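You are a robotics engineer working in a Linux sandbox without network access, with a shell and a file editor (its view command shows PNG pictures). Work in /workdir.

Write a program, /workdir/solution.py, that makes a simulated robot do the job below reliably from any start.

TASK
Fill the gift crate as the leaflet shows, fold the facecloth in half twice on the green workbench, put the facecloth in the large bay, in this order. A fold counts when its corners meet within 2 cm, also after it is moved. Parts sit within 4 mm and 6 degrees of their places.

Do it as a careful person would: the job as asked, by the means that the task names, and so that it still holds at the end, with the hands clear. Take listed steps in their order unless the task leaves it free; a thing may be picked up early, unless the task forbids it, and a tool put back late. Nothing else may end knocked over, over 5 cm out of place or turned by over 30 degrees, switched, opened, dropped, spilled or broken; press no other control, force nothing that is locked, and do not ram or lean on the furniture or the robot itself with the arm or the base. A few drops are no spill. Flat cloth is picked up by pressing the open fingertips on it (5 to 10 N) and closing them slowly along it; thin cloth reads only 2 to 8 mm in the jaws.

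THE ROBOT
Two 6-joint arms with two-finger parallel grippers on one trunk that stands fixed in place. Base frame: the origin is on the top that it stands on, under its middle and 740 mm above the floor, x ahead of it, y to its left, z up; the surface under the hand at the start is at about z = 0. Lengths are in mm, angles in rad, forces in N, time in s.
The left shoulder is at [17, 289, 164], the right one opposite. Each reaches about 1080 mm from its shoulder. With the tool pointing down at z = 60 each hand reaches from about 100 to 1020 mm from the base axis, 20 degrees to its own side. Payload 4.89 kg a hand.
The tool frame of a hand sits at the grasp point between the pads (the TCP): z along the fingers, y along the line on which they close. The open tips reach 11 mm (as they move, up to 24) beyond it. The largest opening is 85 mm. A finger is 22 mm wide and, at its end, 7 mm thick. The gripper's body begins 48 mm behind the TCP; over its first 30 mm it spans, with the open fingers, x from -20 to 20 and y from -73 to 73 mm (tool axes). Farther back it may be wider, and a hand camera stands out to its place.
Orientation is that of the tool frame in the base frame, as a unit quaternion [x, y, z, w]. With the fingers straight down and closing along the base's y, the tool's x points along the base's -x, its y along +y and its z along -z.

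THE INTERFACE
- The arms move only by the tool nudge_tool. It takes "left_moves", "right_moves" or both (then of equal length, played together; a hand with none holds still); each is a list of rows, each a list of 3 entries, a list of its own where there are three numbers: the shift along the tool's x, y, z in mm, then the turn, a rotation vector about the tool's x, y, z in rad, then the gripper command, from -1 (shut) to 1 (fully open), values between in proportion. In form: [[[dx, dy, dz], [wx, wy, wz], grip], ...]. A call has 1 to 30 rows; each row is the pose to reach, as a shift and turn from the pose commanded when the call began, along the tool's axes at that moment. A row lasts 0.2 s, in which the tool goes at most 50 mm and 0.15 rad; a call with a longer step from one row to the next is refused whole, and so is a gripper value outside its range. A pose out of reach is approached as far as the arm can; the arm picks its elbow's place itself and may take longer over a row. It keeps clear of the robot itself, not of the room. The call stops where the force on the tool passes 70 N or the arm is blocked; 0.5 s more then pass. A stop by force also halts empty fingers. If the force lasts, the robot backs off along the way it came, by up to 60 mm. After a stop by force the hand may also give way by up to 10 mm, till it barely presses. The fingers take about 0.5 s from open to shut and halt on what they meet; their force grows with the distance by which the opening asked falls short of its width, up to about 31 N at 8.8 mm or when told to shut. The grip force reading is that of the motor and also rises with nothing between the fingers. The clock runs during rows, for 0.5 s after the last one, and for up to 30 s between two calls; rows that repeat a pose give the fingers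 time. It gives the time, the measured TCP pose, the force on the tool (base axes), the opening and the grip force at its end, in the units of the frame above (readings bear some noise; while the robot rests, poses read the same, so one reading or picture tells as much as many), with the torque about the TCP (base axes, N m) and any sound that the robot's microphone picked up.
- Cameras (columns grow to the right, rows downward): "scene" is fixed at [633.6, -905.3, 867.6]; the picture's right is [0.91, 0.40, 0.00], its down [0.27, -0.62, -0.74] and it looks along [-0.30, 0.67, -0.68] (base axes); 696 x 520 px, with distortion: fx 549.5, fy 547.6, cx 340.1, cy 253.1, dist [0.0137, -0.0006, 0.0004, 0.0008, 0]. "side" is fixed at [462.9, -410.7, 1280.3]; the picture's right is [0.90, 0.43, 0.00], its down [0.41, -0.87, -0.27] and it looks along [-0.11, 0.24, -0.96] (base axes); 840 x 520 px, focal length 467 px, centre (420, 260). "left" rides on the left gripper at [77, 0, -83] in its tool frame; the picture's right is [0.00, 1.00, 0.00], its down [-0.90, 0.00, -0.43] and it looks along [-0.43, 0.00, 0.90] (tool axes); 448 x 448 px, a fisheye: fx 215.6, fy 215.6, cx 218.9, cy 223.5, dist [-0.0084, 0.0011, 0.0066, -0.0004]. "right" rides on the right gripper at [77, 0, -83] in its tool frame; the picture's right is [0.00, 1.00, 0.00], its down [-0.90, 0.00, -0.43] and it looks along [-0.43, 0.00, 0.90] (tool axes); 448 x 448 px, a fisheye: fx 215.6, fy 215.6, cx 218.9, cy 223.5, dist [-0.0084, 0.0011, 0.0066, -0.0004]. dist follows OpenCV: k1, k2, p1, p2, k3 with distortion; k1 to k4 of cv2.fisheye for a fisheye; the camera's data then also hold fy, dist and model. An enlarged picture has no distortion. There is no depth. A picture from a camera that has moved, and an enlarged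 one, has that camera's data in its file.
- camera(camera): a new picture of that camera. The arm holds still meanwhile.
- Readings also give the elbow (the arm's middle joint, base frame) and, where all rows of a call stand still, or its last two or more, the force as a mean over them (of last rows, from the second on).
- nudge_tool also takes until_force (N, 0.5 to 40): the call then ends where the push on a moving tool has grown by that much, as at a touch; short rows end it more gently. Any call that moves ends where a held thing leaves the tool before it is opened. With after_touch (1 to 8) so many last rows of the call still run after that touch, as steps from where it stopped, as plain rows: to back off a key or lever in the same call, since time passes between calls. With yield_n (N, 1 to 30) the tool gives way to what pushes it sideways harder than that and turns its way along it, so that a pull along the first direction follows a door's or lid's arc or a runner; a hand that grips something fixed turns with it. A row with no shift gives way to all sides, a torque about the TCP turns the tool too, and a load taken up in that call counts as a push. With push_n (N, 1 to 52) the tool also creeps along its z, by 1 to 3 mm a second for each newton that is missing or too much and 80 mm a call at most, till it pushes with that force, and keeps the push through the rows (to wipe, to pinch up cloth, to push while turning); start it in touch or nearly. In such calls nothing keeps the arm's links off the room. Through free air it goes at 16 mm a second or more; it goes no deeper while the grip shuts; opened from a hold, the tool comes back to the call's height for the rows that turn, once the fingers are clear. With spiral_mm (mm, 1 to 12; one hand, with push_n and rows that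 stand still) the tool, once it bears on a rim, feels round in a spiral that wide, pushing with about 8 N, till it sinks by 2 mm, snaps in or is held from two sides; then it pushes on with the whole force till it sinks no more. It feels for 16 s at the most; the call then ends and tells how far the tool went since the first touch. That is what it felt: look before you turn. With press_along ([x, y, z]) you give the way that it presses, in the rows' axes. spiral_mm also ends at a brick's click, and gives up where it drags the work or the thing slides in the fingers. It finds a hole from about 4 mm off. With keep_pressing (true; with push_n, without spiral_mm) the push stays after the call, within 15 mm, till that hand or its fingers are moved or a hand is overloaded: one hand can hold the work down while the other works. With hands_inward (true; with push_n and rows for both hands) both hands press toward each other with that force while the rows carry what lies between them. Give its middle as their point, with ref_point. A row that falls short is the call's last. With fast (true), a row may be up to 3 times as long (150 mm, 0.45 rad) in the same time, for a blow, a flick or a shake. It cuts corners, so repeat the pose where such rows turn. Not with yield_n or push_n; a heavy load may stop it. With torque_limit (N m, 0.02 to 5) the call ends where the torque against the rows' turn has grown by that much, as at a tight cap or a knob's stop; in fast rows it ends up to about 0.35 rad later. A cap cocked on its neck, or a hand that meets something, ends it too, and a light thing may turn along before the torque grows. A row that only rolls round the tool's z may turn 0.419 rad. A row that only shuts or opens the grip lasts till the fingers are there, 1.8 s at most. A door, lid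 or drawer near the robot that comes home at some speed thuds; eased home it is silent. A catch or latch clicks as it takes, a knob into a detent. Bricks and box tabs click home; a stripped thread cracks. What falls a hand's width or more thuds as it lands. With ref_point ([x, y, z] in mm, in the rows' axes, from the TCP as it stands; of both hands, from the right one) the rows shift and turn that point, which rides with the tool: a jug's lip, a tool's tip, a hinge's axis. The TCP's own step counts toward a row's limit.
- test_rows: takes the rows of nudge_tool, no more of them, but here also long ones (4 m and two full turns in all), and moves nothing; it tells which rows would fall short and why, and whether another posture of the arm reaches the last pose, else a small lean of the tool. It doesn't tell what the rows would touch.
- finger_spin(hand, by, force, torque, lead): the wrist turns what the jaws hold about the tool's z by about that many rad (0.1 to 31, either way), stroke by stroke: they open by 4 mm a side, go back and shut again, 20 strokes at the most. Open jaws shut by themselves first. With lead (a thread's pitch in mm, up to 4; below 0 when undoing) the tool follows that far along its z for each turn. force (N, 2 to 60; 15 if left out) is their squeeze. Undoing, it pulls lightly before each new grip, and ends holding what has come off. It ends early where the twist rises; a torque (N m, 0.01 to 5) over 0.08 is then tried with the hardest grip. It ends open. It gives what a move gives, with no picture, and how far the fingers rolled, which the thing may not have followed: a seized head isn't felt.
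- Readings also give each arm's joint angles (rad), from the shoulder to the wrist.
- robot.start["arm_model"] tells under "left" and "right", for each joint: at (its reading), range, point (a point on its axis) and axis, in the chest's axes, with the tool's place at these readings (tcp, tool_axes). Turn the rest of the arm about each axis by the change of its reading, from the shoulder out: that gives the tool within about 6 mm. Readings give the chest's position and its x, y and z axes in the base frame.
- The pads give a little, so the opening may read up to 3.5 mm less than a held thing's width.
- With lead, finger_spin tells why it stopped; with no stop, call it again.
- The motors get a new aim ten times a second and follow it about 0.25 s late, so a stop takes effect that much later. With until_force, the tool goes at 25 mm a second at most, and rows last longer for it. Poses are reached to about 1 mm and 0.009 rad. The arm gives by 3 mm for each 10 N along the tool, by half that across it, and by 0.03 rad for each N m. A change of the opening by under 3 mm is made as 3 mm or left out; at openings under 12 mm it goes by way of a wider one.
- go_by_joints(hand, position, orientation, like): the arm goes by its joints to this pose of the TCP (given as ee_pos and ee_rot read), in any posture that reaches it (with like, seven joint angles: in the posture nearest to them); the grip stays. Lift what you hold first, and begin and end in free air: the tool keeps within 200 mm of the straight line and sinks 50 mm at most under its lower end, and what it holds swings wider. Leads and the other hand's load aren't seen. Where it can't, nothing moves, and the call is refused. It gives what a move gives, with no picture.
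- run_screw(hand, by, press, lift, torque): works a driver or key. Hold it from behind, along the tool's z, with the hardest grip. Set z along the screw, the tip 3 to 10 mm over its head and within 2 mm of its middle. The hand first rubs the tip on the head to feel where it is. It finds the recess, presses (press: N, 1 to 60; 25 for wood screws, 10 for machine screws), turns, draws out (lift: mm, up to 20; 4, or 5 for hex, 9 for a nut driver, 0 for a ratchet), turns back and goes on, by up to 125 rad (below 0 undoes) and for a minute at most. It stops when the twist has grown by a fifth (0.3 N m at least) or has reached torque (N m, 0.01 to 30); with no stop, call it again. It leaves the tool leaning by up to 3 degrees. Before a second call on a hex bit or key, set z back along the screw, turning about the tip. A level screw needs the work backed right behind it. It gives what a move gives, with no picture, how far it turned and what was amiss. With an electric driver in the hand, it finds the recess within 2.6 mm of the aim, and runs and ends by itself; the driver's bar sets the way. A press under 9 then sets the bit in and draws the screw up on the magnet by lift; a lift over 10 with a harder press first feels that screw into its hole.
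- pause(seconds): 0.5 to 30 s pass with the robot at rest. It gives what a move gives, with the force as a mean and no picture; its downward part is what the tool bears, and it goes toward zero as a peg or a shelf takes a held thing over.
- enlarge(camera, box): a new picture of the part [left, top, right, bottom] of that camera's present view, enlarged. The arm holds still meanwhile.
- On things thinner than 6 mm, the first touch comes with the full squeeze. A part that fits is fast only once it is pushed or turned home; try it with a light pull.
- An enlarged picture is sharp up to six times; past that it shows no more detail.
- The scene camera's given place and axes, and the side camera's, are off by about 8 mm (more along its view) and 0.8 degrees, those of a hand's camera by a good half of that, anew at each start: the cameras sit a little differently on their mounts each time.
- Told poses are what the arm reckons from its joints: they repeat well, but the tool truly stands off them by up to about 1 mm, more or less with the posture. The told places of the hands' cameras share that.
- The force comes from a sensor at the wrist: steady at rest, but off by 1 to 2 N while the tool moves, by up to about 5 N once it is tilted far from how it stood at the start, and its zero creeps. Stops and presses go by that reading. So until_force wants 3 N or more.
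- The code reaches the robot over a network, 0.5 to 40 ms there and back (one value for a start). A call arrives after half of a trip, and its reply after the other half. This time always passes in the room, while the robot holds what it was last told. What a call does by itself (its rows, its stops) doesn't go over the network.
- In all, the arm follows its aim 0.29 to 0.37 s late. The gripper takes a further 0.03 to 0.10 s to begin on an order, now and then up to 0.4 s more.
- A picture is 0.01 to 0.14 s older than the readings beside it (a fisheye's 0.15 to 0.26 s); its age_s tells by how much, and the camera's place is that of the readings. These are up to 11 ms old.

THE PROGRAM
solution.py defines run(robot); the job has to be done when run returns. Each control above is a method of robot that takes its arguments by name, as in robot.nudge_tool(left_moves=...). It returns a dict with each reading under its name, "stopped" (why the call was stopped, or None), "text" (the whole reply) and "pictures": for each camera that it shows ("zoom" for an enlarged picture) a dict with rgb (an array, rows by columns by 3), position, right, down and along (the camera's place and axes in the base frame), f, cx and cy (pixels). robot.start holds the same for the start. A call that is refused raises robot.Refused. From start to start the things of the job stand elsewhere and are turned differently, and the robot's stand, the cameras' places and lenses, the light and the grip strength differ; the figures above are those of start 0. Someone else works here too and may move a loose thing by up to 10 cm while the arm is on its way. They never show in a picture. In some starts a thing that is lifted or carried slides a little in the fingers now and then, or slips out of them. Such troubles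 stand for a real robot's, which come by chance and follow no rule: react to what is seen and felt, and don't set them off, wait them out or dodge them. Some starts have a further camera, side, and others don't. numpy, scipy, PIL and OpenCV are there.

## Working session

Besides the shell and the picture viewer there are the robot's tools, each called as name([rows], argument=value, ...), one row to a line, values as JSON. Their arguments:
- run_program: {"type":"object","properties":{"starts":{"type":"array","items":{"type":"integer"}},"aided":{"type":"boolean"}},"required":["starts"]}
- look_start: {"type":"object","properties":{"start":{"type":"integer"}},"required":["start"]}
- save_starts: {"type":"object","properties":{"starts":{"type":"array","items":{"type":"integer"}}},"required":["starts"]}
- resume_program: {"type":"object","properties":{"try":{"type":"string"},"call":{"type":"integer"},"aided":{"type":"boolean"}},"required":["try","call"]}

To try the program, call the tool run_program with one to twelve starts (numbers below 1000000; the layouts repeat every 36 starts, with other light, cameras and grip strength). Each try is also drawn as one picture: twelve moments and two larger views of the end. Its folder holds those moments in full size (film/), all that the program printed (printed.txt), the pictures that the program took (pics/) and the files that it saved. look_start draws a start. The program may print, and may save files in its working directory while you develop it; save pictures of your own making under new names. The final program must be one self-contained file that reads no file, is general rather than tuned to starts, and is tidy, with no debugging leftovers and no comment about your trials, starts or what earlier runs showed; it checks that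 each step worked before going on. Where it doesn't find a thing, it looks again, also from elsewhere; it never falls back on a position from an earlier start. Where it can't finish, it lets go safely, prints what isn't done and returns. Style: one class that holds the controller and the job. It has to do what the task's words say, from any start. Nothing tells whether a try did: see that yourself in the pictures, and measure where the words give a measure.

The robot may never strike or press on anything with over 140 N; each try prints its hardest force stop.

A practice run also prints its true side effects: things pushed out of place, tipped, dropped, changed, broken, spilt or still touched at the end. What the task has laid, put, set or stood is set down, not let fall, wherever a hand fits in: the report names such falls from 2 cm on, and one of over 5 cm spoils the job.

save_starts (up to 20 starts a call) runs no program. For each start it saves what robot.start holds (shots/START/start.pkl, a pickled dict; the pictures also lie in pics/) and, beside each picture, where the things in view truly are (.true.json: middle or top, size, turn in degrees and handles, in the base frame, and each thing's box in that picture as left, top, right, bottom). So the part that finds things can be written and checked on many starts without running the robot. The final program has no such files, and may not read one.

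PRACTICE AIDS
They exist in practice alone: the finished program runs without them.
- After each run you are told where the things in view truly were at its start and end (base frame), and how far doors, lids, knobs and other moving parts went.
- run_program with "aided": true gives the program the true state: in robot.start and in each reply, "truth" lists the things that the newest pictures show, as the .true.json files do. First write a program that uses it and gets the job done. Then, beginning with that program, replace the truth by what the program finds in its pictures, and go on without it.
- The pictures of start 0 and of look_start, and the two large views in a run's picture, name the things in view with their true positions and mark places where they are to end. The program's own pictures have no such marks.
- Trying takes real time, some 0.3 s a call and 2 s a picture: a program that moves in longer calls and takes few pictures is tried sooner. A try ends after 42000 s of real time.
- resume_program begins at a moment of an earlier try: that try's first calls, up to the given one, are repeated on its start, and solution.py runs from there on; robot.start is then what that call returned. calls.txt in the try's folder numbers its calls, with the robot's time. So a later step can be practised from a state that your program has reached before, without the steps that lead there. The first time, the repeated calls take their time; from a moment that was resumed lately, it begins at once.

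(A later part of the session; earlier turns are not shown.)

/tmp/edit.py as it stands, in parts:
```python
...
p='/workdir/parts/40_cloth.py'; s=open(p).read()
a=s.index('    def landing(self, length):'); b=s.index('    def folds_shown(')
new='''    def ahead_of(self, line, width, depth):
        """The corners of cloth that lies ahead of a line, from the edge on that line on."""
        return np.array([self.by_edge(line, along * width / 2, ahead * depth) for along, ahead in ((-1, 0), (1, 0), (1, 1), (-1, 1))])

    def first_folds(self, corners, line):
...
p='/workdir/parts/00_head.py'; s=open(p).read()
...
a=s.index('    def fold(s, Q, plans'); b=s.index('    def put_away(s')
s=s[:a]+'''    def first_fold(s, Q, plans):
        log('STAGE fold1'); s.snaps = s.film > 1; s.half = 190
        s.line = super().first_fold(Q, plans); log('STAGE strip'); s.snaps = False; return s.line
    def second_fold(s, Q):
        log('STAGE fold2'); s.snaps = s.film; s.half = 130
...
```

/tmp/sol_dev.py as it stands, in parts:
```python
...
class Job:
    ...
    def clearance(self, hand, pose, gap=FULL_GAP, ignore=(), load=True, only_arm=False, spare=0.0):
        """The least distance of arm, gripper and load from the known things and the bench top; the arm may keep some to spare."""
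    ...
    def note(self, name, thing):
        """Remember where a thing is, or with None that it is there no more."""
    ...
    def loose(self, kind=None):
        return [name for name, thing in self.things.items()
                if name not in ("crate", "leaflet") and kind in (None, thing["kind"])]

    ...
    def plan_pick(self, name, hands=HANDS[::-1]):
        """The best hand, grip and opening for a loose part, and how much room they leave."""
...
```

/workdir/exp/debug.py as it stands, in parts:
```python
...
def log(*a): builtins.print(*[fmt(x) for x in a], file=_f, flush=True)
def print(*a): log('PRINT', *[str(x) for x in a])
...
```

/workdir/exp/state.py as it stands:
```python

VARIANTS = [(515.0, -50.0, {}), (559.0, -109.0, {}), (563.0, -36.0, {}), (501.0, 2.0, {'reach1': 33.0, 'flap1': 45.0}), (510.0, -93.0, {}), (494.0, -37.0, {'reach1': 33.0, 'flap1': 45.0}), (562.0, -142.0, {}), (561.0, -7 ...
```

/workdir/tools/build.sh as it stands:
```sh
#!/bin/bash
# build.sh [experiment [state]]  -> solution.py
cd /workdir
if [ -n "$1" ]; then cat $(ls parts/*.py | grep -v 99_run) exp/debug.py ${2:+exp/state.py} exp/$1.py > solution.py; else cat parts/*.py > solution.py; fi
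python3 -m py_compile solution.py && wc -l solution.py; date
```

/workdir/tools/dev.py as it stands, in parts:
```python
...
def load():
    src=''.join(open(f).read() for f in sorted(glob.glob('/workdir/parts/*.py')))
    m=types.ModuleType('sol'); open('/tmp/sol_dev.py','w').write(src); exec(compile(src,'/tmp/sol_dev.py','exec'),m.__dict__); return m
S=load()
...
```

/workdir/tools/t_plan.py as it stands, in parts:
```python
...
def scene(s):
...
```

```bash
cd /workdir; sed -n '1,36p' parts/35_parts.py; cat tools/t_plan.py; sed -n '85,106p' parts/20_camera.py; for s in 13 24 7; do grep -E "slide_leaflet|note.*leaflet" runs/053_start$s/log.txt | cut -c1-130 | head -8; done
```

```text
    # ------------------------------------------------------------------ taking parts

    def grips(self, thing):
        """The ways to hold a part: place and axes of the tool in the part's frame, its width there, a merit."""
        kind, (x, y, z), ways = thing["kind"], np.eye(3), []
        if kind in DIVIDERS:
            length, thickness, height = DIVIDERS[kind]
            for sign in (1.0, -1.0):
                for along in (0.0, 50.0, -50.0, 92.0, -92.0) if kind == "long" else (0.0,):
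                    ways.append((along * x + sign * (height - 22.0) * z, -sign * z, y, 2 * thickness, -abs(along) / 4))
                if kind == "long":
                    ways += [(along * x + sign * (thickness + 0.4) * y, -sign * y, x, 11.0, -15.0) for along in (75.0, -75.0)]
                else:
                    ways.append((-sign * (thickness - 0.7) * y, -sign * y, x, 2 * length, -15.0))
                    ways.append((sign * (length - 20.0) * x, -sign * x, y, 2 * thickness, -15.0))
        else:
            radius, _, neck, cap_radius, height = BOTTLES[kind]
            for angle in np.arange(0.0, np.pi, np.pi / 8):
                across, tips = self.heading(angle), (height / 2 - min(height - neck - 0.5, 17.0)) * z
                ways += [(tips, -self.turn(swing * across) @ z, across, 2 * cap_radius, -20.0 * abs(swing)) for swing in (0.0, 0.4, -0.4)]
                ways.append(((18.0 - height / 2) * z, z, self.heading(angle), 2 * radius, -15.0))
            down = self.unit(-thing["axes"][2] * [1.0, 1.0, 0.0] + [1e-6, 0.0, 0.0])
            for foot, swing in itertools.product((0.25, 0.15, 0.4), (0.0, 0.3, -0.3)):
                way = self.turn(swing * z) @ down
                ways.append(((foot - 0.5) * height * z + 8.0 * way, way, np.cross(z, way), 2 * radius,
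                             -15.0 - 20.0 * abs(foot - 0.25) - 10.0 * abs(swing)))
        return [{"place": tips - self.tip_reach(width) * way, "axes": np.c_[np.cross(sign * across, way), sign * across, way],
                 "width": width, "merit": merit} for tips, way, across, width, merit in ways for sign in (1.0, -1.0)]

    def grip_pose(self, hand, thing, grip):
        return self.pose_of(hand, self.placed(thing, grip["place"]), thing["axes"] @ grip["axes"])

    def backed(self, pose, distance):
        return self.shifted(pose, -distance * self.axes(pose)[:, 2])

from dev import *
import time
def scene(s):
    j=job(s); T=truth(s)
    for k in (s%36,s%36+36):
        if k<40:
            for n,l in truth(k).items(): 
                if len(l)>len(T.get(n,[])): T[n]=l
    for n,l in T.items():
        for i,t in enumerate(l):
            if n.split()[0] in ('facecloth','green','large','board'): continue
            th=tthing(j,t)
            if th['kind'] in S.BOTTLES and t['tilt']>45: th['axes']=j.turn([0,0,np.radians(t['yaw'])])@j.turn([np.pi/2,0,0])
            j.note(th['kind'] if th['kind'] in('crate','leaflet') else f"{th['kind']} {i}",th)
    return j
if __name__=='__main__':
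  for s in range(36):
    j=scene(s); t0=time.time()
    if 'leaflet' not in j.things: print(s,'no leaflet'); continue
    r={n:round(j.plan_pick(n)['room']) for n in j.loose()}
    out=[]
    def fake(shift,j=j):
        o=j.travel; 
        def stop(h,p,gap=None): out.append((shift[:2].tolist(),h,p.round(1).tolist())); raise KeyError
        j.travel=stop; return S.Job.slide_leaflet(j,shift)
    j.slide_leaflet=fake
    try: j.make_room(j.loose())
    except KeyError: pass
    if min(r.values())<8: print(s,{k:v for k,v in r.items() if v<8},out,'%.0fs'%(time.time()-t0),flush=True)
    def over(self, hand, point, height, yaw=0.0, pitch=0.0):
        """The pose with the camera this high over a point; a pitch turns the camera towards straight down."""
        pose = self.at(point, height, yaw, self.lean_to(-self.heading(yaw), pitch))
        return self.shifted(pose, -self.axes(pose) @ self.lens[hand][0])

    def vantage(self, hand, eyes, points, yaws=None, beside=()):
        """A pose with the camera at one of the eyes that sees the points and keeps clear, also of these poses of the other arm."""
        points, best = np.atleast_2d(points), (-np.inf, None)
        for rank, eye in enumerate(np.asarray(eyes, float)):
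            sight = self.unit(points.mean(axis=0) - eye)
            lean = self.lean_to(sight, np.arccos(-sight[2])) if yaws is None else (0.0, 0.0)
            for yaw in np.arange(0.0, 2 * np.pi, np.pi / 4) if yaws is None else yaws:
                pose = self.at(eye, None, yaw, lean)
                pose = self.unwound(hand, self.shifted(pose, -self.axes(pose) @ self.lens[hand][0]))
                room = self.clearance(hand, pose)
                if room > 5.0:
                    room = min([room] + [self.arms_apart({hand: pose, self.other(hand): other}) - 20.0 for other in beside])
                    seen = self.visible(self.lens_view(hand, pose[:3], self.axes(pose)), points).mean()
                    merit = min(room, 35.0) + 80.0 * seen - 2.0 * abs(pose[5] - self.pose(hand)[5]) - abs(self.twist(hand, pose)) - 3.0 * rank
                    if room > 5.0 and merit > best[0]:
                        best = (merit, pose)
        return best[1]
   note v1 leaflet leaflet@[225.3, -21.4, 10.5] z[-0.009, 0.002, 1.0] yaw1.1 sup0.71
   note v7 leaflet leaflet@[221.1, -18.3, 0.0] z[0.0, 0.0, 1.0] yaw1.6 sup0.60
   note v1 leaflet leaflet@[232.1, -46.4, 3.2] z[-0.007, -0.002, 1.0] yaw17.3 sup0.83 TRUE [238.0, -45.0, 133.0] yaw 108.0 tilt 0
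   note v7 leaflet leaflet@[229.4, -46.9, -0.0] z[0.0, 0.0, 1.0] yaw16.8 sup0.78 TRUE [238.0, -45.0, 133.0] yaw 108.0 tilt 0
   note v1 leaflet leaflet@[216.1, -19.5, 7.0] z[0.001, 0.004, 1.0] yaw-10.6 sup0.77
   note v7 leaflet leaflet@[213.5, -21.5, 0.0] z[0.0, 0.0, 1.0] yaw-12.2 sup0.66
  > slide_leaflet call 35 t 54.0 [213.54, 8.54, -0.21]
       note v16 leaflet leaflet@[216.2, 10.5, 0.0] z[0.0, 0.0, 1.0] yaw-14.4 sup0.75
 note v160 leaflet leaflet@[213.5, -21.5, 0.0] z[0.0, 0.0, 1.0] yaw-12.2 sup0.75 TRUE [217.0, 10.0, 133.0] yaw 77.0 tilt 0
 note v160 leaflet leaflet@[216.2, 10.5, 0.0] z[0.0, 0.0, 1.0] yaw-14.4 sup0.75 TRUE [217.0, 10.0, 133.0] yaw 77.0 tilt 0
 note v160 leaflet leaflet@[238.0, -131.5, 0.0] z[0.0, 0.0, 1.0] yaw0.0 sup0.75 TRUE [217.0, 10.0, 133.0] yaw 77.0 tilt 0
 note v160 leaflet leaflet@[216.2, 10.5, 0.0] z[0.0, 0.0, 1.0] yaw-14.4 sup0.75 TRUE [217.0, 10.0, 133.0] yaw 77.0 tilt 0
```

```bash
cd /workdir; tools/build.sh >/dev/null; cd tools; cat > t_pick.py <<'E'
# rooms of all picks per layout: with all things, without the leaflet, with no other loose part
from t_plan import *
for s in map(int, sys.argv[1:]):
    j = scene(s); o = []
    L = j.things.get('leaflet')
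    if L: j.note('leaflet', None)
    order = sorted(j.loose(), key=lambda n: [x[0] for x in S.STEPS].index(n.split()[0]))
    for kind, *_ in S.STEPS:
        if not j.loose(kind): o.append('%s missing' % kind); continue
        plans = {n: j.plan_pick(n) for n in j.loose(kind)}; n = max(plans, key=lambda n: plans[n]['merit']); p = plans[n]
        if p['room'] < 5:
            cul = {m: j.clearance(p['hand'], p['pose'], p['gap'], [k for k in j.obstacles if k != m]) for m in j.obstacles if m != n}; m = min(cul, key=cul.get)
            o.append('%s%s room %.0f by %s %.0f mm' % (n, j.things[n]['place'][:2].round(), p['room'], m, np.linalg.norm((j.things[m]['place'] - j.things[n]['place'])[:2]) if m in j.things else 0))
        j.note(n, None)
    if o: print(s, *o, sep=' | ', flush=True)
E
(python3 t_pick.py $(seq 0 17) > /tmp/a.txt 2>&1 & python3 t_pick.py $(seq 18 35) > /tmp/b.txt 2>&1; wait); cut -c1-250 /tmp/a.txt /tmp/b.txt
```

```text
9 | long 0[ 485. -146.] room -2 by crate 149 mm
11 | short 0[ 599. -340.] room 4 by pink 0 62 mm
13 | short 3[ 451. -240.] room -3 by teal 0 67 mm
14 | short 0[ 599. -290.] room -3 by teal 0 63 mm
18 | short 0[ 649. -240.] room 2 by pink 0 57 mm
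24 | short 0[ 649. -240.] room -3 by teal 0 67 mm
```

```bash
cd /workdir; f(){ n=$(grep -n "$2" runs/053_start$1/log.txt | head -${5:-1} | tail -1 | cut -d: -f1); sed -n "$((n-$3)),$((n+$4))p" runs/053_start$1/log.txt | sed 's/^ *//; s/\.0\b//g' | cut -c1-200; echo; }; f 1 SOUND 9 1; f 7 SOUND 7 1; f 17 "held thing left" 5 3; f 17 SOUND 5 1; f 25 "slipped" 9 1
```

```text
> pick call 279 t 377.5 orange
> make_room call 279 t 377.5 ['orange 2']
note v107 orange 2 orange@[568.8, -470, 19.8] z[-0.105, -0.994, 0] yaw174 sup0.96 TRUE [569, -469, 20] yaw 175 tilt 90
note v108 orange 2 orange@[569.6, -469.5, 19.7] z[-0.119, -0.993, -0] yaw173.1 sup0.57 TRUE [569, -469, 20] yaw 175 tilt 90
> take call 283 t 385.4 right orange@[569.6, -469.5, 19.7] z[-0.119, -0.993, -0] yaw173.1 sup0.57 .. [572.86, -448.27, 33.95, 0.01, 0.05, -1.69]
shut [573, -447.5, 34.5, 0, 0.05, -1.69] 37.9 [0.4, -0.7, 0.4]
= right
> hand_over call 289 t 396 right
STOP 291  the held thing left the tool; the commanded pose  [533.8, -342.3, 261.7, 0.16, -0.12, -0.98] [-0.2, -0.8, 0]
SOUND 291 heard: thud, thud
PRINT Trying again: the right arm was stopped: stopped in row 12 (right hand): the held thing left the tool; the commanded pose is now the measured one

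> pick call 276 t 399.4 teal
> make_room call 276 t 399.4 ['teal 1']
note v107 teal 1 teal@[308.7, -355.5, 48] z[-0, 0, 1] yaw-2.9 sup0.95 TRUE [310, -355, 48] yaw -76 tilt 0
note v108 teal 1 teal@[308.5, -355.5, 51.9] z[0, 0.002, 1] yaw1.9 sup0.90 TRUE [310, -355, 48] yaw -76 tilt 0
> take call 280 t 405.1 right teal@[308.5, -355.5, 51.9] z[0, 0.002, 1] yaw1.9 sup0.90 .. [308.52, -355.41, 107.04, -0, 0, -0.36]
shut [309.2, -355.3, 107, -0, -0, -0.36] 23.7 [0.2, 0.1, 0.1]
STOP 286  the held thing left the tool; the commanded pose  [308.9, -355.6, 217.1, 0, -0, -0.36] [0.4, 0, -1]
SOUND 286 heard: thud
PRINT Trying again: the right arm was stopped: stopped in row 4 (right hand): the held thing left the tool; the commanded pose is now the measured one

note v51 short 9 short@[516.9, -391, 26.2] z[0.024, 0.003, 1] yaw89.6 sup0.95 TRUE [517, -390, 26] yaw 90 tilt 0
note v52 short 9 short@[516.5, -390.8, 22] z[0, -0, 1] yaw89.4 sup0.95 TRUE [517, -390, 26] yaw 90 tilt 0
> take call 125 t 219.6 right short@[516.5, -390.8, 22] z[0, -0, 1] yaw89.4 sup0.95 .. [516.55, -390.8, 42.02, 0, 0, -1.58]
shut [516.8, -390.9, 42.5, 0, -0, -1.58] 3.9 [-0.1, 0.1, 0.5]
shut [516.8, -390.9, 42.5, 0, -0, -1.58] 3.9 [-0.2, 0.1, 0.6]
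STOP 131  the held thing left the tool; the commanded pose  [516.7, -390.7, 152.2, 0.01, -0.01, -1.58] [0, 0, 0.3]
PRINT Trying again: the right arm was stopped: stopped in row 4 (right hand): the held thing left the tool; the commanded pose is now the measured one
> pick call 132 t 230.1 short
> make_room call 132 t 230.1 ['short 6']

shut [649, -390, 45.5, 0, -0, -1.58] 3.9 [0.3, -0.1, 0.2]
shut [649, -390, 45.5, 0, -0, -1.58] 3.9 [0.3, 0, 0.4]
= right
> seat call 188 t 295.1 right ['short', -97, -25, 0] 1
STOP 190  the held thing left the tool; the commanded pose  [564.6, -284.9, 155.7, 0, -0, -0.88] [0.4, -0.3, 0.3]
SOUND 190 heard: thud
PRINT Trying again: the right arm was stopped: stopped in row 6 (right hand): the held thing left the tool; the commanded pose is now the measured one

carried v90 short@[414.2, 33.7, 58.2] z[-0.003, -0.002, 1] yaw179.7 sup0.58 moved [0.21, -0.18, -3.21] gap 4 TRUE [413, 34, 62] yaw 180 tilt 1
> lower call 236 t 349.8 right ['short', -97, 75, 0] 1 [416.3, 35.3, 79.1, -0.01, 0.04, -0] [0.04, -0.07, -0.02]
STOP 237  the force on the tool changed by as much as was a [416.2, 35.1, 71.3, -0.01, 0.04, -0] [-0.4, -0.5, 0.3]
> rub call 237 t 352.1 right 1.5 1.2 0 [416.2, 35.1, 71.3, -0.01, 0.04, -0] [0.05, -0.04, 0.02]
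STOP 239  the held thing left the tool; the commanded pose  [416.4, 35.4, 67.1, -0.01, 0.04, -0] [-0.4, 0.5, -0.2]
> rub call 239 t 357.7 right 1.5 1.2 0 [416.4, 35.4, 67.1, -0.01, 0.04, -0] [-0.06, -0.05, -0.01]
STOP 242  the force on the tool changed by as much as was a [416.6, 35.8, 65.2, -0.01, 0.04, -0] [-0.6, 0.1, 1.3]
= False
> withdraw call 242 t 364 right ['short', -97, 75, 0] 1
PRINT Trying again: the short divider slipped out of the fingers
> pick call 243 t 366.1 short
```

```bash
cd /workdir; n=$(grep -n "fingers met" runs/053_start17/log.txt | head -1 | cut -d: -f1); sed -n "$((n-7)),$((n+30))p" runs/053_start17/log.txt | grep -v "make_room\|> pick\|PRINT" | sed 's/^ *//; s/\.0\b//g' | cut -c1-190; grep -n "70\.\|passed" runs/053_start17/log.txt | grep STOP | cut -c1-200 | head -3
```

```text
> fill call 306 t 518.8 ['short', -97, 75, 0]
note v120 short 5 short@[633.3, -341, 10] z[0.991, 0.135, -0] yaw97.8 sup0.94 TRUE [632, -339, 10] yaw 98 tilt 90
note v121 short 5 short@[633.7, -339.7, 6.1] z[0.99, 0.139, 0] yaw98 sup0.76 TRUE [632, -339, 10] yaw 98 tilt 90
> take call 310 t 523.2 right short@[633.7, -339.7, 6.1] z[0.99, 0.139, 0] yaw98 sup0.76 .. [633.71, -339.68, 26.44, 0, -0, 0.14]
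STOP 312  the force on the tool changed by as much as was a [633.6, -340, 32.6, 0, -0, 0.14] [0.1, 0.2, 1]
note v122 short 5 short@[631.7, -338.5, 6] z[0.991, 0.13, -0] yaw97.5 sup0.94 TRUE [632, -339, 10] yaw 98 tilt 90
note v123 short 5 short@[631.8, -338.3, 10] z[0.991, 0.132, 0] yaw97.6 sup0.97 TRUE [632, -339, 10] yaw 98 tilt 90
> take call 319 t 540 right short@[631.8, -338.3, 10] z[0.991, 0.132, 0] yaw97.6 sup0.97 .. [631.81, -338.29, 30.3, 0, -0, -3.01]
STOP 321  the force on the tool changed by as much as was a [632, -338.5, 32.1, -0, -0, -3.01] [-0.2, 0.7, 1.5]
shut [632.9, -338, 35.8, 0, -0, -3.01] 0 [0.2, 2.3, 7.2]
note v124 short 5 short@[634, -345.6, 2] z[0.992, 0.13, 0] yaw97.5 sup0.94 TRUE [635, -346, 10] yaw 98 tilt 90
note v125 short 5 short@[633.8, -346, 9.9] z[0.991, 0.131, -0] yaw97.5 sup0.97 TRUE [635, -346, 10] yaw 98 tilt 90
> take call 330 t 559.9 right short@[633.8, -346, 9.9] z[0.991, 0.131, -0] yaw97.5 sup0.97 .. [633.82, -345.99, 30.24, -0, 0, 0.13]
STOP 332  the force on the tool changed by as much as was a [633.6, -346.3, 32.1, -0.01, -0, 0.13] [0, 1.3, 1.8]
shut [634.1, -345.3, 35.8, -0, -0, 0.13] 0 [0.8, 2.2, 7.8]
note v126 short 5 short@[636, -350.3, 2] z[0.991, 0.132, 0] yaw97.6 sup0.94 TRUE [637, -352, 10] yaw 98 tilt 90
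note v127 short 5 short@[635.3, -350.8, 6.2] z[0.992, 0.13, -0] yaw97.5 sup0.97 TRUE [637, -352, 10] yaw 98 tilt 90
> take call 341 t 580.7 right short@[635.3, -350.8, 6.2] z[0.992, 0.13, -0] yaw97.5 sup0.97 .. [635.27, -350.81, 26.52, -0, 0, -3.01]
STOP 343  the force on the tool changed by as much as was a [635.1, -350.9, 32, -0.01, -0, -3.01] [-0.3, 0.8, 1.4]
shut [634.6, -350.7, 35.6, 0.01, 0, -3.01] 0 [-1.8, -0.8, 8.8]
note v128 short 5 short@[638.4, -361.4, 10] z[0.993, 0.121, 0] yaw97 sup0.93 TRUE [639, -362, 10] yaw 97 tilt 90
note v129 short 5 short@[638.8, -362.2, 10.1] z[0.992, 0.123, 0] yaw97.1 sup0.74 TRUE [639, -362, 10] yaw 97 tilt 90
> take call 352 t 601.4 right short@[638.8, -362.2, 10.1] z[0.992, 0.123, 0] yaw97.1 sup0.74 .. [638.75, -362.22, 30.45, -0, -0, 0.12]
STOP 354  the force on the tool changed by as much as was a [639.4, -362.8, 32.4, -0, 0, 0.13] [0.1, 0.6, 1]
265:       STOP 399  the force on the tool passed its limit at 70 N (t [647.1, -381.1, 36.3, -0.0, -0.0, 0.05] [-0.2, -0.1, 0.3]
```

```bash
cd /workdir; cat parts/27_find.py | sed -n '/def find_dividers/,$p'; sed -n '/def settled/,/^    def [a-z_]*(self/p' parts/25_fit.py parts/27_find.py | head -50
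```

```text
    def find_dividers(self, views):
        """All dividers that the views show, the surest first."""
        fits = [self.fit(guess, views, 9.0) for guess in self.divider_guesses(views) if self.overlap(guess, views) > 0.1]
        found = []
        for thing in sorted(fits, key=lambda thing: -thing["support"] - self.overlap(thing, views) - 0.3 * (thing["kind"] == "long")):
            sure = thing["support"] > 0.5 or thing["support"] + self.overlap(thing, views) > 1.0
            if sure and self.rests(thing) and not any(self.inside(other, thing["place"], 19.0) for other in found):
                found.append(thing)
        return found

    def inside(self, thing, point, margin):
        own = np.concatenate([points for points, _ in self.shape(thing["kind"])])
        local = (point - thing["place"]) @ thing["axes"]
        return bool(np.all((local > own.min(axis=0) - margin) & (local < own.max(axis=0) + margin)))
    def settled(self, thing, views, reach):
        """A loose part fitted freely or as resting squarely on the bench or the board, whichever the views bear out."""
        thing = self.slid(self.fit(thing, views, reach, SLACK_NEAR), views)
        up = thing["axes"][2]
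        if thing["kind"] in BOTTLES and abs(up[2]) < 0.7:
            square = self.unit(up * [1.0, 1.0, 0.0])
        else:
            square = np.sign(up) * (np.abs(up) == np.abs(up).max())
        squared = dict(thing, axes=self.turn(np.cross(thing["axes"] @ square, UP)) @ thing["axes"])
        lowest = self.corners(squared)[:, 2].min()
        fits = [self.fit(dict(squared, place=thing["place"] + UP * (z - lowest)), views, reach, SLACK_RESTING)
                for z in np.linspace(0.0, BOARD_TOP, 3)]
        best = max(fits, key=lambda thing: thing["support"])
        free = max((self.fit(guess, views, reach, SLACK_NEAR) for guess in (thing, best)), key=lambda thing: thing["support"])
        return free if free["support"] > best["support"] + 0.06 and self.corners(free)[:, 2].min() > -3.0 else best

    def slid(self, thing, views):
```

```bash
cd /workdir/tools; cat vv.py | head -12; rm -f ../view/a.png; python3 vv.py 053_start17 3 0.8 0120 0121 0123 2>&1 | tail -1; ls ../view/a.png
```

```text
from dev import *
# vv.py run ncols scale ids...   draws the views with the things known at that time
run='/workdir/runs/'+sys.argv[1]; s=int(run.split('start')[1].split('_')[0]); j=job(s%36 if s>=40 else s); ims=[]
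for i in sys.argv[4:]:
    v=pickle.load(open(run+'/v%03d.pkl'%int(i),'rb')); j.mount=v['mount']
    th=[t for n,t in v['things'].items()]
    h=v['held'][v['camera']]
    if h: th.append(dict(h,place=v['tool'][0]+v['tool'][1]@h['place'],axes=v['tool'][1]@h['axes']))
    im=draw(j,v,th) if not i.startswith('0') else bgr(v)
    cv2.putText(im,i+' '+v['camera']+' '+v['tag'].split('/')[-1],(3,16),0,.55,(0,0,255),2); ims.append(im)
montage(ims,int(sys.argv[2]),'/workdir/view/a.png',float(sys.argv[3])); print(ims[0].shape)
(448, 448, 3)
../view/a.png
```

View /workdir/view/a.png

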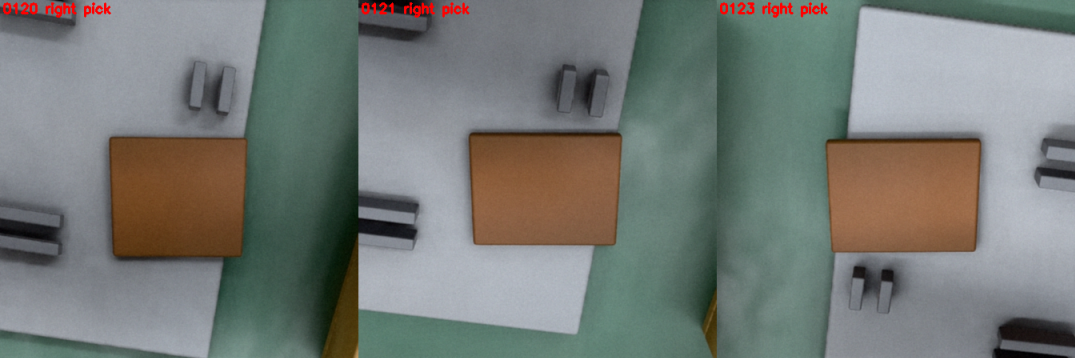

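```bash
cd /workdir; sed -n '/def plan_hand_over/,/def aligned_views/p' parts/35_parts.py | head -78
```

```text
    def plan_hand_over(self, giver):
        """Poses of both hands at which the other one can take the held part by its top."""
        taker, held, best = self.other(giver), self.held[giver], {"merit": -np.inf}
        grips = [grip for grip in self.grips(held) if grip["merit"] == 0.0]
        across = held["axes"].T[:, 1]
        if held["kind"] in BOTTLES:
            grips = sorted(grips, key=lambda grip: -abs(grip["axes"][:, 1] @ across))[:2]
        middle = self.things["crate"]["place"][1]
        leans = [(0.0, 0.0)] + [self.lean_to(self.heading(way), angle) for angle in (0.5, 0.8, 1.2, 1.57) for way in np.arange(8) * np.pi / 4]
        for grip, lean, yaw, x in itertools.product(grips, leans, np.arange(8) * np.pi / 4, (560.0, 480.0)):
            taking = self.unwound(taker, self.at([x, middle - 40.0, 300.0], None, yaw, lean))
            axes = self.axes(taking) @ grip["axes"].T
            giving = self.holding_pose(giver, taking[:3] - axes @ grip["place"], axes)
            ease = -sum(8.0 * (pose[3:5] @ pose[3:5]) + 2.0 * abs(self.twist(hand, pose))
                        for hand, pose in ((giver, giving), (taker, taking)))
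            if ease + 40.0 < best["merit"]:
                continue
            room = min(self.clearance(giver, giving), self.clearance(taker, taking), self.clearance(taker, self.backed(taking, 90.0)))
            if room > 15.0:
                room = min(room, self.arms_apart({giver: giving, taker: taking}, 40.0, fingers=False))
                if room > 5.0 and min(room, 40.0) + ease > best["merit"]:
                    best = dict(grip, merit=min(room, 40.0) + ease, giving=giving, gap=grip["width"] + 30.0)
        return best

    def hand_over(self, giver):
        """Pass a part that was taken lying to the other hand, which takes it by its top."""
        taker, plan = self.other(giver), self.plan_hand_over(giver)
        if "giving" not in plan:
            raise RuntimeError("the hands cannot reach each other")
        self.park(taker)
        self.travel(giver, plan["giving"])
        self.check_hold(giver)
        self.travel(taker, self.backed(self.grip_pose(taker, self.carried(giver), plan), 110.0), gap=plan["gap"])
        self.fit_carried(giver, [self.look(hand, self.corners(self.carried(giver)), 25.0) for hand in HANDS])
        thing = self.carried(giver)
        self.take(taker, thing, plan, self.grip_pose(taker, thing, plan))
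        self.let_go(giver, 20.0, 90.0)
        self.check_hold(taker)
        self.park(giver)
        return taker

    # ------------------------------------------------------------------ seating parts

    def seating_pose(self, hand, step, way, lift=0.0):
        """The pose that holds the part at its place, or so much above it, in one of its alike ways round."""
        goal, held = self.goal(step, lift), self.held[hand]
        if step[0] in BOTTLES:
            across = self.bearing(held["axes"][1])
            axes = goal["axes"] @ self.turn(UP * ((0.0, np.pi, 0.5, np.pi - 0.5)[way] - across))
        else:
            axes = goal["axes"] @ np.diag([(1, 1, 1), (-1, -1, 1), (1, -1, -1), (-1, 1, -1)][way])
        return self.holding_pose(hand, goal["place"], axes)

    def plan_seating(self, hand, step):
        """The best way round for the held part; None if this hold allows none."""
        best = (-np.inf, None)
        for way in range(4):
            pose = self.seating_pose(hand, step, way)
            room = min(self.clearance(hand, self.shifted(pose, UP * lift), self.opening(hand) + 12.0, load=False) for lift in (0.0, 60.0, 120.0))
            merit = min(room, 6.0) - 2.0 * abs(self.twist(hand, pose)) - 3.0 * (way > 1)
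            if room > 0.5 and np.linalg.norm(pose[3:5]) < 0.8 and merit > best[0]:
                best = (merit, way)
        return best[1]

    def post_watcher(self, hand, step, way):
        """Bring the other hand to where its camera sees the crate and the part over it from the side."""
        watcher, place = self.other(hand), self.goal(step, 30.0)["place"]
        side = 1.0 if watcher == "left" else -1.0
        eyes = [place + 290.0 * self.heading(side * angle) + UP * height for height in (220.0, 290.0) for angle in (0.9, 1.15, 0.65, 1.45)]
        beside = [self.seating_pose(hand, step, way, lift) for lift in (0.0, 70.0, 150.0)]
        pose = self.vantage(watcher, eyes, np.r_[self.rim(), [place + UP * 60.0] * 6], beside=beside)
        if pose is None:
            raise RuntimeError("there is no place to watch the crate from")
        if np.abs((self.pose(watcher) - pose) * [1, 1, 1, 100, 100, 100]).max() > 5.0:
            self.travel(watcher, pose, gap=FULL_GAP)

    def aligned_views(self, hand, points):
```

```bash
cd /workdir; n=$(grep -n "cannot get there" runs/053_start23/log.txt | head -1 | cut -d: -f1); sed -n "$((n-9)),$((n+16))p" runs/053_start23/log.txt | sed 's/^ *//; s/\.[0-9]\b//g' | cut -c1-330; grep "^LANE" runs/053_start23/log.txt
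```

```text
RECT [[319, 363], [271, 230], [550, 160], [594, 259]] [141.75, 287.46, 108.01, 293.64] 0 0.46
STAGE peel 517
lead 521 [293, 233, 54, 0, 0, -0.37] [0, -0, -0] 50 [531, 170, 53, -0, -0, 3.09] [0, -0, 0] 50
STOP 522  the force on the tool changed by as much as was a [293, 234, 27, 0.01, -0, -0.37] [0, -0, 1]
STOP 523  the force on the tool changed by as much as was a [532, 170, 27, 0, -0, 3.09] [0, -1, 2]
jaws 524 [302, 256, 29, 0.01, -0, -0.37] [-0, -3, 6] 7 [533, 193, 30, -0.01, -0, 3.11] [0, -5, 7] 11
lead 525 [292, 234, 111, 0, 0, -0.37] [1, -0, -0] 7 [530, 171, 109, 0.01, -0.01, 3.08] [-0, -0, -5] 11
lead 526 [440, 485, 304, -0.01, 0, -1.57] [0, -1, -0] 7 [443, 239, 306, -0.02, -0.04, 1.58] [3, -1, -8] 12
STOP 527  the force on the tool changed by as much as was a [440, 500, 304, -0.01, 0, -1.57] [0, -2, 0]
PRINT Trying again: the arms were stopped: it cannot get there
CLOTH see v173 call 537 t 1035 [[341,219,53],[331,232,66],[301,477,12],[297,465,3]] 0.36 82
RECT [[301, 483], [339, 210], [433, 209], [431, 503]] [276.22, 94.21, 293.48, 131.52] 0.77 0.36
STAGE peel 537
STOP 538  the arm was blocked (upper arm on something outsi [406, 468, 417, -0.22, 0.11, -0.13] [0, -1, -0]
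PRINT Trying again: the left arm was stopped: stopped in row 16 (left hand): the arm was blocked (upper arm on something outside); the commanded pose is now the measured one
CLOTH see v174 call 540 t 1042 [[341,220,52],[331,233,65],[301,477,12],[297,465,3]] 0.36 82
RECT [[341, 204], [436, 201], [432, 498], [304, 478]] [94.67, 296.87, 129.99, 276.46] 0.77 0.36
STAGE tug 540
lead 542 [432, 211, 53, -0.18, 0.23, 0.66] [0, -1, 0] 50
STOP 543  the force on the tool changed by as much as was a [433, 211, 28, -0.18, 0.24, 0.66] [0, -1, 2]
jaws 544 [418, 230, 30, -0.18, 0.23, 0.67] [2, -2, 6] 5
lead 545 [390, 369, 141, -0.19, 0.24, 0.66] [0, -1, -0] 5
lead 546 [359, 478, 48, -0.19, 0.24, 0.66] [0, -1, 0] 5
lead 548 [341, 501, 132, -0.19, 0.24, 0.66] [0, -0, -0] 34
CLOTH see v176 call 552 t 1074 [[352,328,43],[306,392,22],[278,478,9],[275,465,3]] 0.24 63
RECT [[350, 321], [445, 389], [405, 519], [278, 478]] [116.28, 136, 133, 172.39] 0.79 0.24
LANE [440.0, 214.39, 0.0] [[420.0, 229.39, -0.2], [420.0, 214.39, 0.0], [440.0, 319.39, -0.6], [440.0, 259.39, -0.4]]
```

```bash
cd /workdir; sed -n '525,533p' runs/053_start23/calls.txt | cut -c1-200; grep -c SHORT runs/053_start*/log.txt | tr '\n' ' '; python3 - <<'E'
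import pickle,glob,numpy as np
for n in range(168,186):
    try: v=pickle.load(open('/workdir/runs/053_start23/v%03d.pkl'%n,'rb'))
    except Exception: break
    T=v['truth']['things'] if isinstance(v['truth'],dict) else v['truth']
    print(n,v['call'],[(t['name'][:4],t['centre'][:2],t.get('yaw')) for t in T if 'crate' in t['name'] or 'leaflet' in t['name']])
E
sed -n '/call 537 t/,/call 540 t/!d' runs/053_start23/log.txt >/dev/null; grep -n "STOP 52[89]\|STOP 53[0-7]\|lead 52[89]\|lead 53" runs/053_start23/log.txt | cut -c1-250; cd tools; rm -f ../view/a.png; python3 vv.py 053_start23 3 0.7 0171 0172 0173 | tail -1
```

```text
525 968.5 s enlarge
526 969.9 s nudge_tool
527 969.9 s enlarge
528 976.4 s nudge_tool
529 981.6 s nudge_tool
530 984.1 s nudge_tool
531 984.1 s test_rows
532 985.4 s nudge_tool
533 987.8 s nudge_tool
runs/053_start1/log.txt:0 runs/053_start10/log.txt:0 runs/053_start13/log.txt:0 runs/053_start17/log.txt:0 runs/053_start2/log.txt:0 runs/053_start23/log.txt:0 runs/053_start24/log.txt:0 runs/053_start25/log.txt:0 runs/053_start33/log.txt:0 runs/053_start35/log.txt:1 runs/053_start6/log.txt:0 runs/053_start7/log.txt:0 168 497 [('pine', [490.0, 41.0], 90.0)]
169 499 [('pine', [490.0, 41.0], 90.0)]
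170 515 [('pine', [490.0, 41.0], 90.0)]
171 517 [('pine', [490.0, 41.0], 90.0)]
172 535 [('pine', [230.0, 228.0], -18.0)]
173 537 [('pine', [230.0, 228.0], -18.0)]
174 540 [('pine', [230.0, 228.0], -18.0)]
175 550 [('pine', [228.0, 238.0], -20.0)]
176 552 [('pine', [228.0, 238.0], -20.0)]
177 566 [('pine', [223.0, 224.0], -25.0)]
178 583 [('pine', [216.0, 233.0], -27.0)]
179 585 [('pine', [216.0, 233.0], -27.0)]
180 587 [('pine', [216.0, 233.0], -27.0)]
181 597 [('pine', [216.0, 233.0], -27.0)]
182 614 [('pine', [216.0, 233.0], -27.0)]
183 616 [('pine', [216.0, 233.0], -27.0)]
184 618 [('pine', [216.0, 233.0], -27.0)]
185 628 [('pine', [216.0, 233.0], -27.0)]
(448, 448, 3)
```

View /workdir/view/a.png

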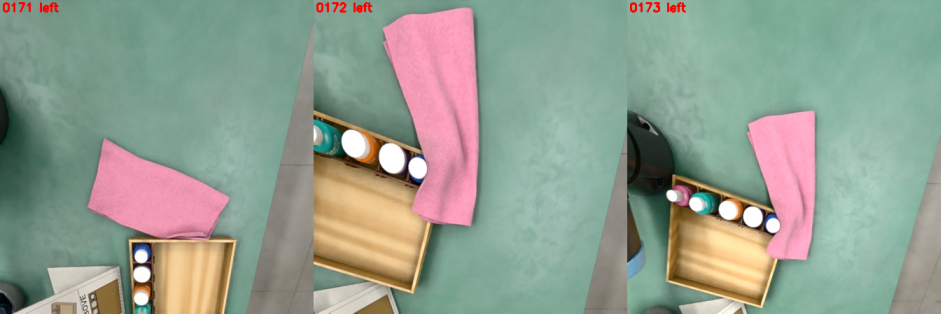

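```bash
cd /workdir; for s in 13 25 23 7; do echo "== $s $(grep '^LANE' runs/053_start$s/log.txt | cut -c1-100)"; grep -B3 -m1 -E "^STAGE tug|cannot take" runs/053_start$s/log.txt | grep -E "^CLOTH|^RECT|^REPORT" | cut -c1-170; done; python3 - <<'E'
import sys,pickle,re,cv2,numpy as np
ims=[]
for s in (13,25,23):
    L=open('/workdir/runs/053_start%d/log.txt'%s).read(); i=L.index('STAGE tug'); n=int(re.findall(r'CLOTH see v(\d+)',L[:i])[-1])
    ims.append(pickle.load(open('/workdir/runs/053_start%d/v%03d.pkl'%(s,n),'rb'))['rgb'][:,:,::-1])
cv2.imwrite('/workdir/view/a.png',cv2.resize(np.hstack(ims),None,fx=.7,fy=.7))
E
```

```text
== 13 LANE [440.0, 201.96, -0.2] [[440.0, 286.96, -0.6], [420.0, 291.96, -0.6], [460.0, 311.96, -0.8], [44
CLOTH see v98 call 252 t 473.1 [[493,145,35],[619,389,4],[404,508,4],[370,214,3]] 0.79 36.0
RECT [[491.0, 122.0], [618.0, 383.0], [388.0, 506.0], [318.0, 241.0]] [289.62, 260.98, 273.73, 209.51] 0.84 0.78
== 25 LANE [380.0, 153.67, -0.2] [[400.0, 223.67, -0.6], [400.0, 263.67, -0.8], [420.0, 263.67, -0.8], [40
CLOTH see v175 call 448 t 1039.2 [[317,166,8],[378,432,9],[555,354,8],[439,91,30]] 0.76 35.0
RECT [[256.0, 159.0], [445.0, 82.0], [556.0, 353.0], [338.0, 441.0]] [203.65, 293.5, 235.08, 294.47] 0.9 0.75
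== 23 LANE [440.0, 214.39, 0.0] [[420.0, 229.39, -0.2], [420.0, 214.39, 0.0], [440.0, 319.39, -0.6], [440.
CLOTH see v156 call 428 t 706.8 [[505,165,53],[537,327,4],[358,463,6],[365,197,4]] 0.46 55.0
RECT [[512.0, 143.0], [509.0, 344.0], [355.0, 456.0], [327.0, 207.0]] [200.31, 191.19, 250.63, 196.65] 0.65 0.47
== 7 LANE [460.0, 185.67, 0.0] [[420.0, 165.67, 0.0], [420.0, 225.67, -0.2], [440.0, 260.67, -0.4], [420.
RECT [[266.0, 169.0], [565.0, 148.0], [574.0, 291.0], [276.0, 306.0]] [300.15, 143.23, 298.63, 138.16] 0.95 0.5
REPORT {"kind": "strip", "v": 176, "call": 532, "t": 1000.4, "own": [[274.0, 154.0, 3.0], [566.0, 150.0, 4.0], [548.0, 147.0, 13.0], [264.0, 164.0, 13.0]], "data": [[[275
```

View /workdir/view/a.png

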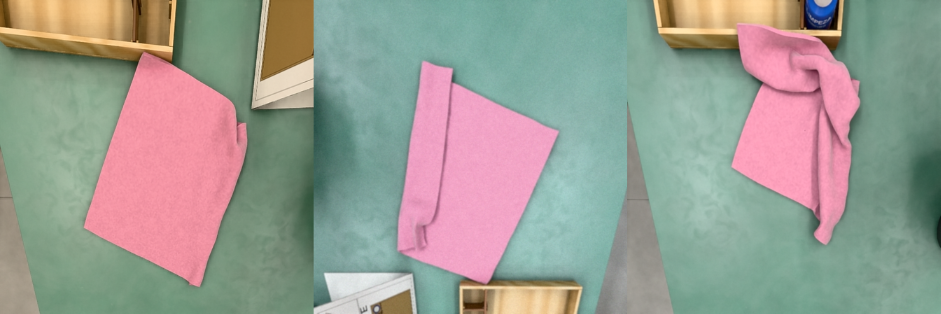

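```bash
cd /workdir; python3 - <<'E'
import json,re
for s,kind,k in ((24,'strip',-1),(6,'strip',-1),(17,'strip',0),(1,'packet',0),(35,'packet',0),(13,'packet',0),(17,'bay',0),(35,'bay',0)):
    R=[json.loads(l[7:]) for l in open('runs/053_start%d/log.txt'%s) if l.startswith('REPORT')]
    r=[r for r in R if r['kind']==kind][k]; print(s,kind,r['v'])
E
cat tools/cv.py
```

```text
24 strip 136
6 strip 182
17 strip 158
1 packet 228
35 packet 197
13 packet 119
17 bay 184
35 bay 202
from dev import *
# cv.py ncols scale run:id,id ...  views with the true cloth corners marked
ims=[]
for a in sys.argv[3:]:
    r,ids=a.split(':'); run='/workdir/runs/'+r; s=int(r.split('start')[1].split('_')[0]); j=job(s%36 if s>=40 else s)
    for i in ids.split(','):
        v=pickle.load(open(run+'/v%03d.pkl'%int(i),'rb')); j.mount=v['mount']; im=bgr(v).copy()
        T=v['truth']['things'] if isinstance(v['truth'],dict) else v['truth']
        for t in T:
            if 'facecloth' in t['name']:
                for k,p in enumerate(j.project(v,np.array(t['own_corners'],float))): cv2.circle(im,tuple(p.astype(int).tolist()),3,(255,0,0),-1); cv2.putText(im,str(k),tuple((p+5).astype(int).tolist()),0,.5,(255,0,0),1)
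        cv2.putText(im,'%d v%s'%(s,i),(3,16),0,.55,(0,0,255),2); ims.append(im)
montage(ims,int(sys.argv[1]),'/workdir/view/a.png',float(sys.argv[2])); print(ims[0].shape)
```

```bash
cd /workdir/tools; rm -f ../view/a.png; python3 cv.py 5 0.6 053_start24:134,135,136 053_start6:181 053_start17:158 053_start1:227,228 053_start35:197,202 053_start17:184
```

```text
(448, 448, 3)
```

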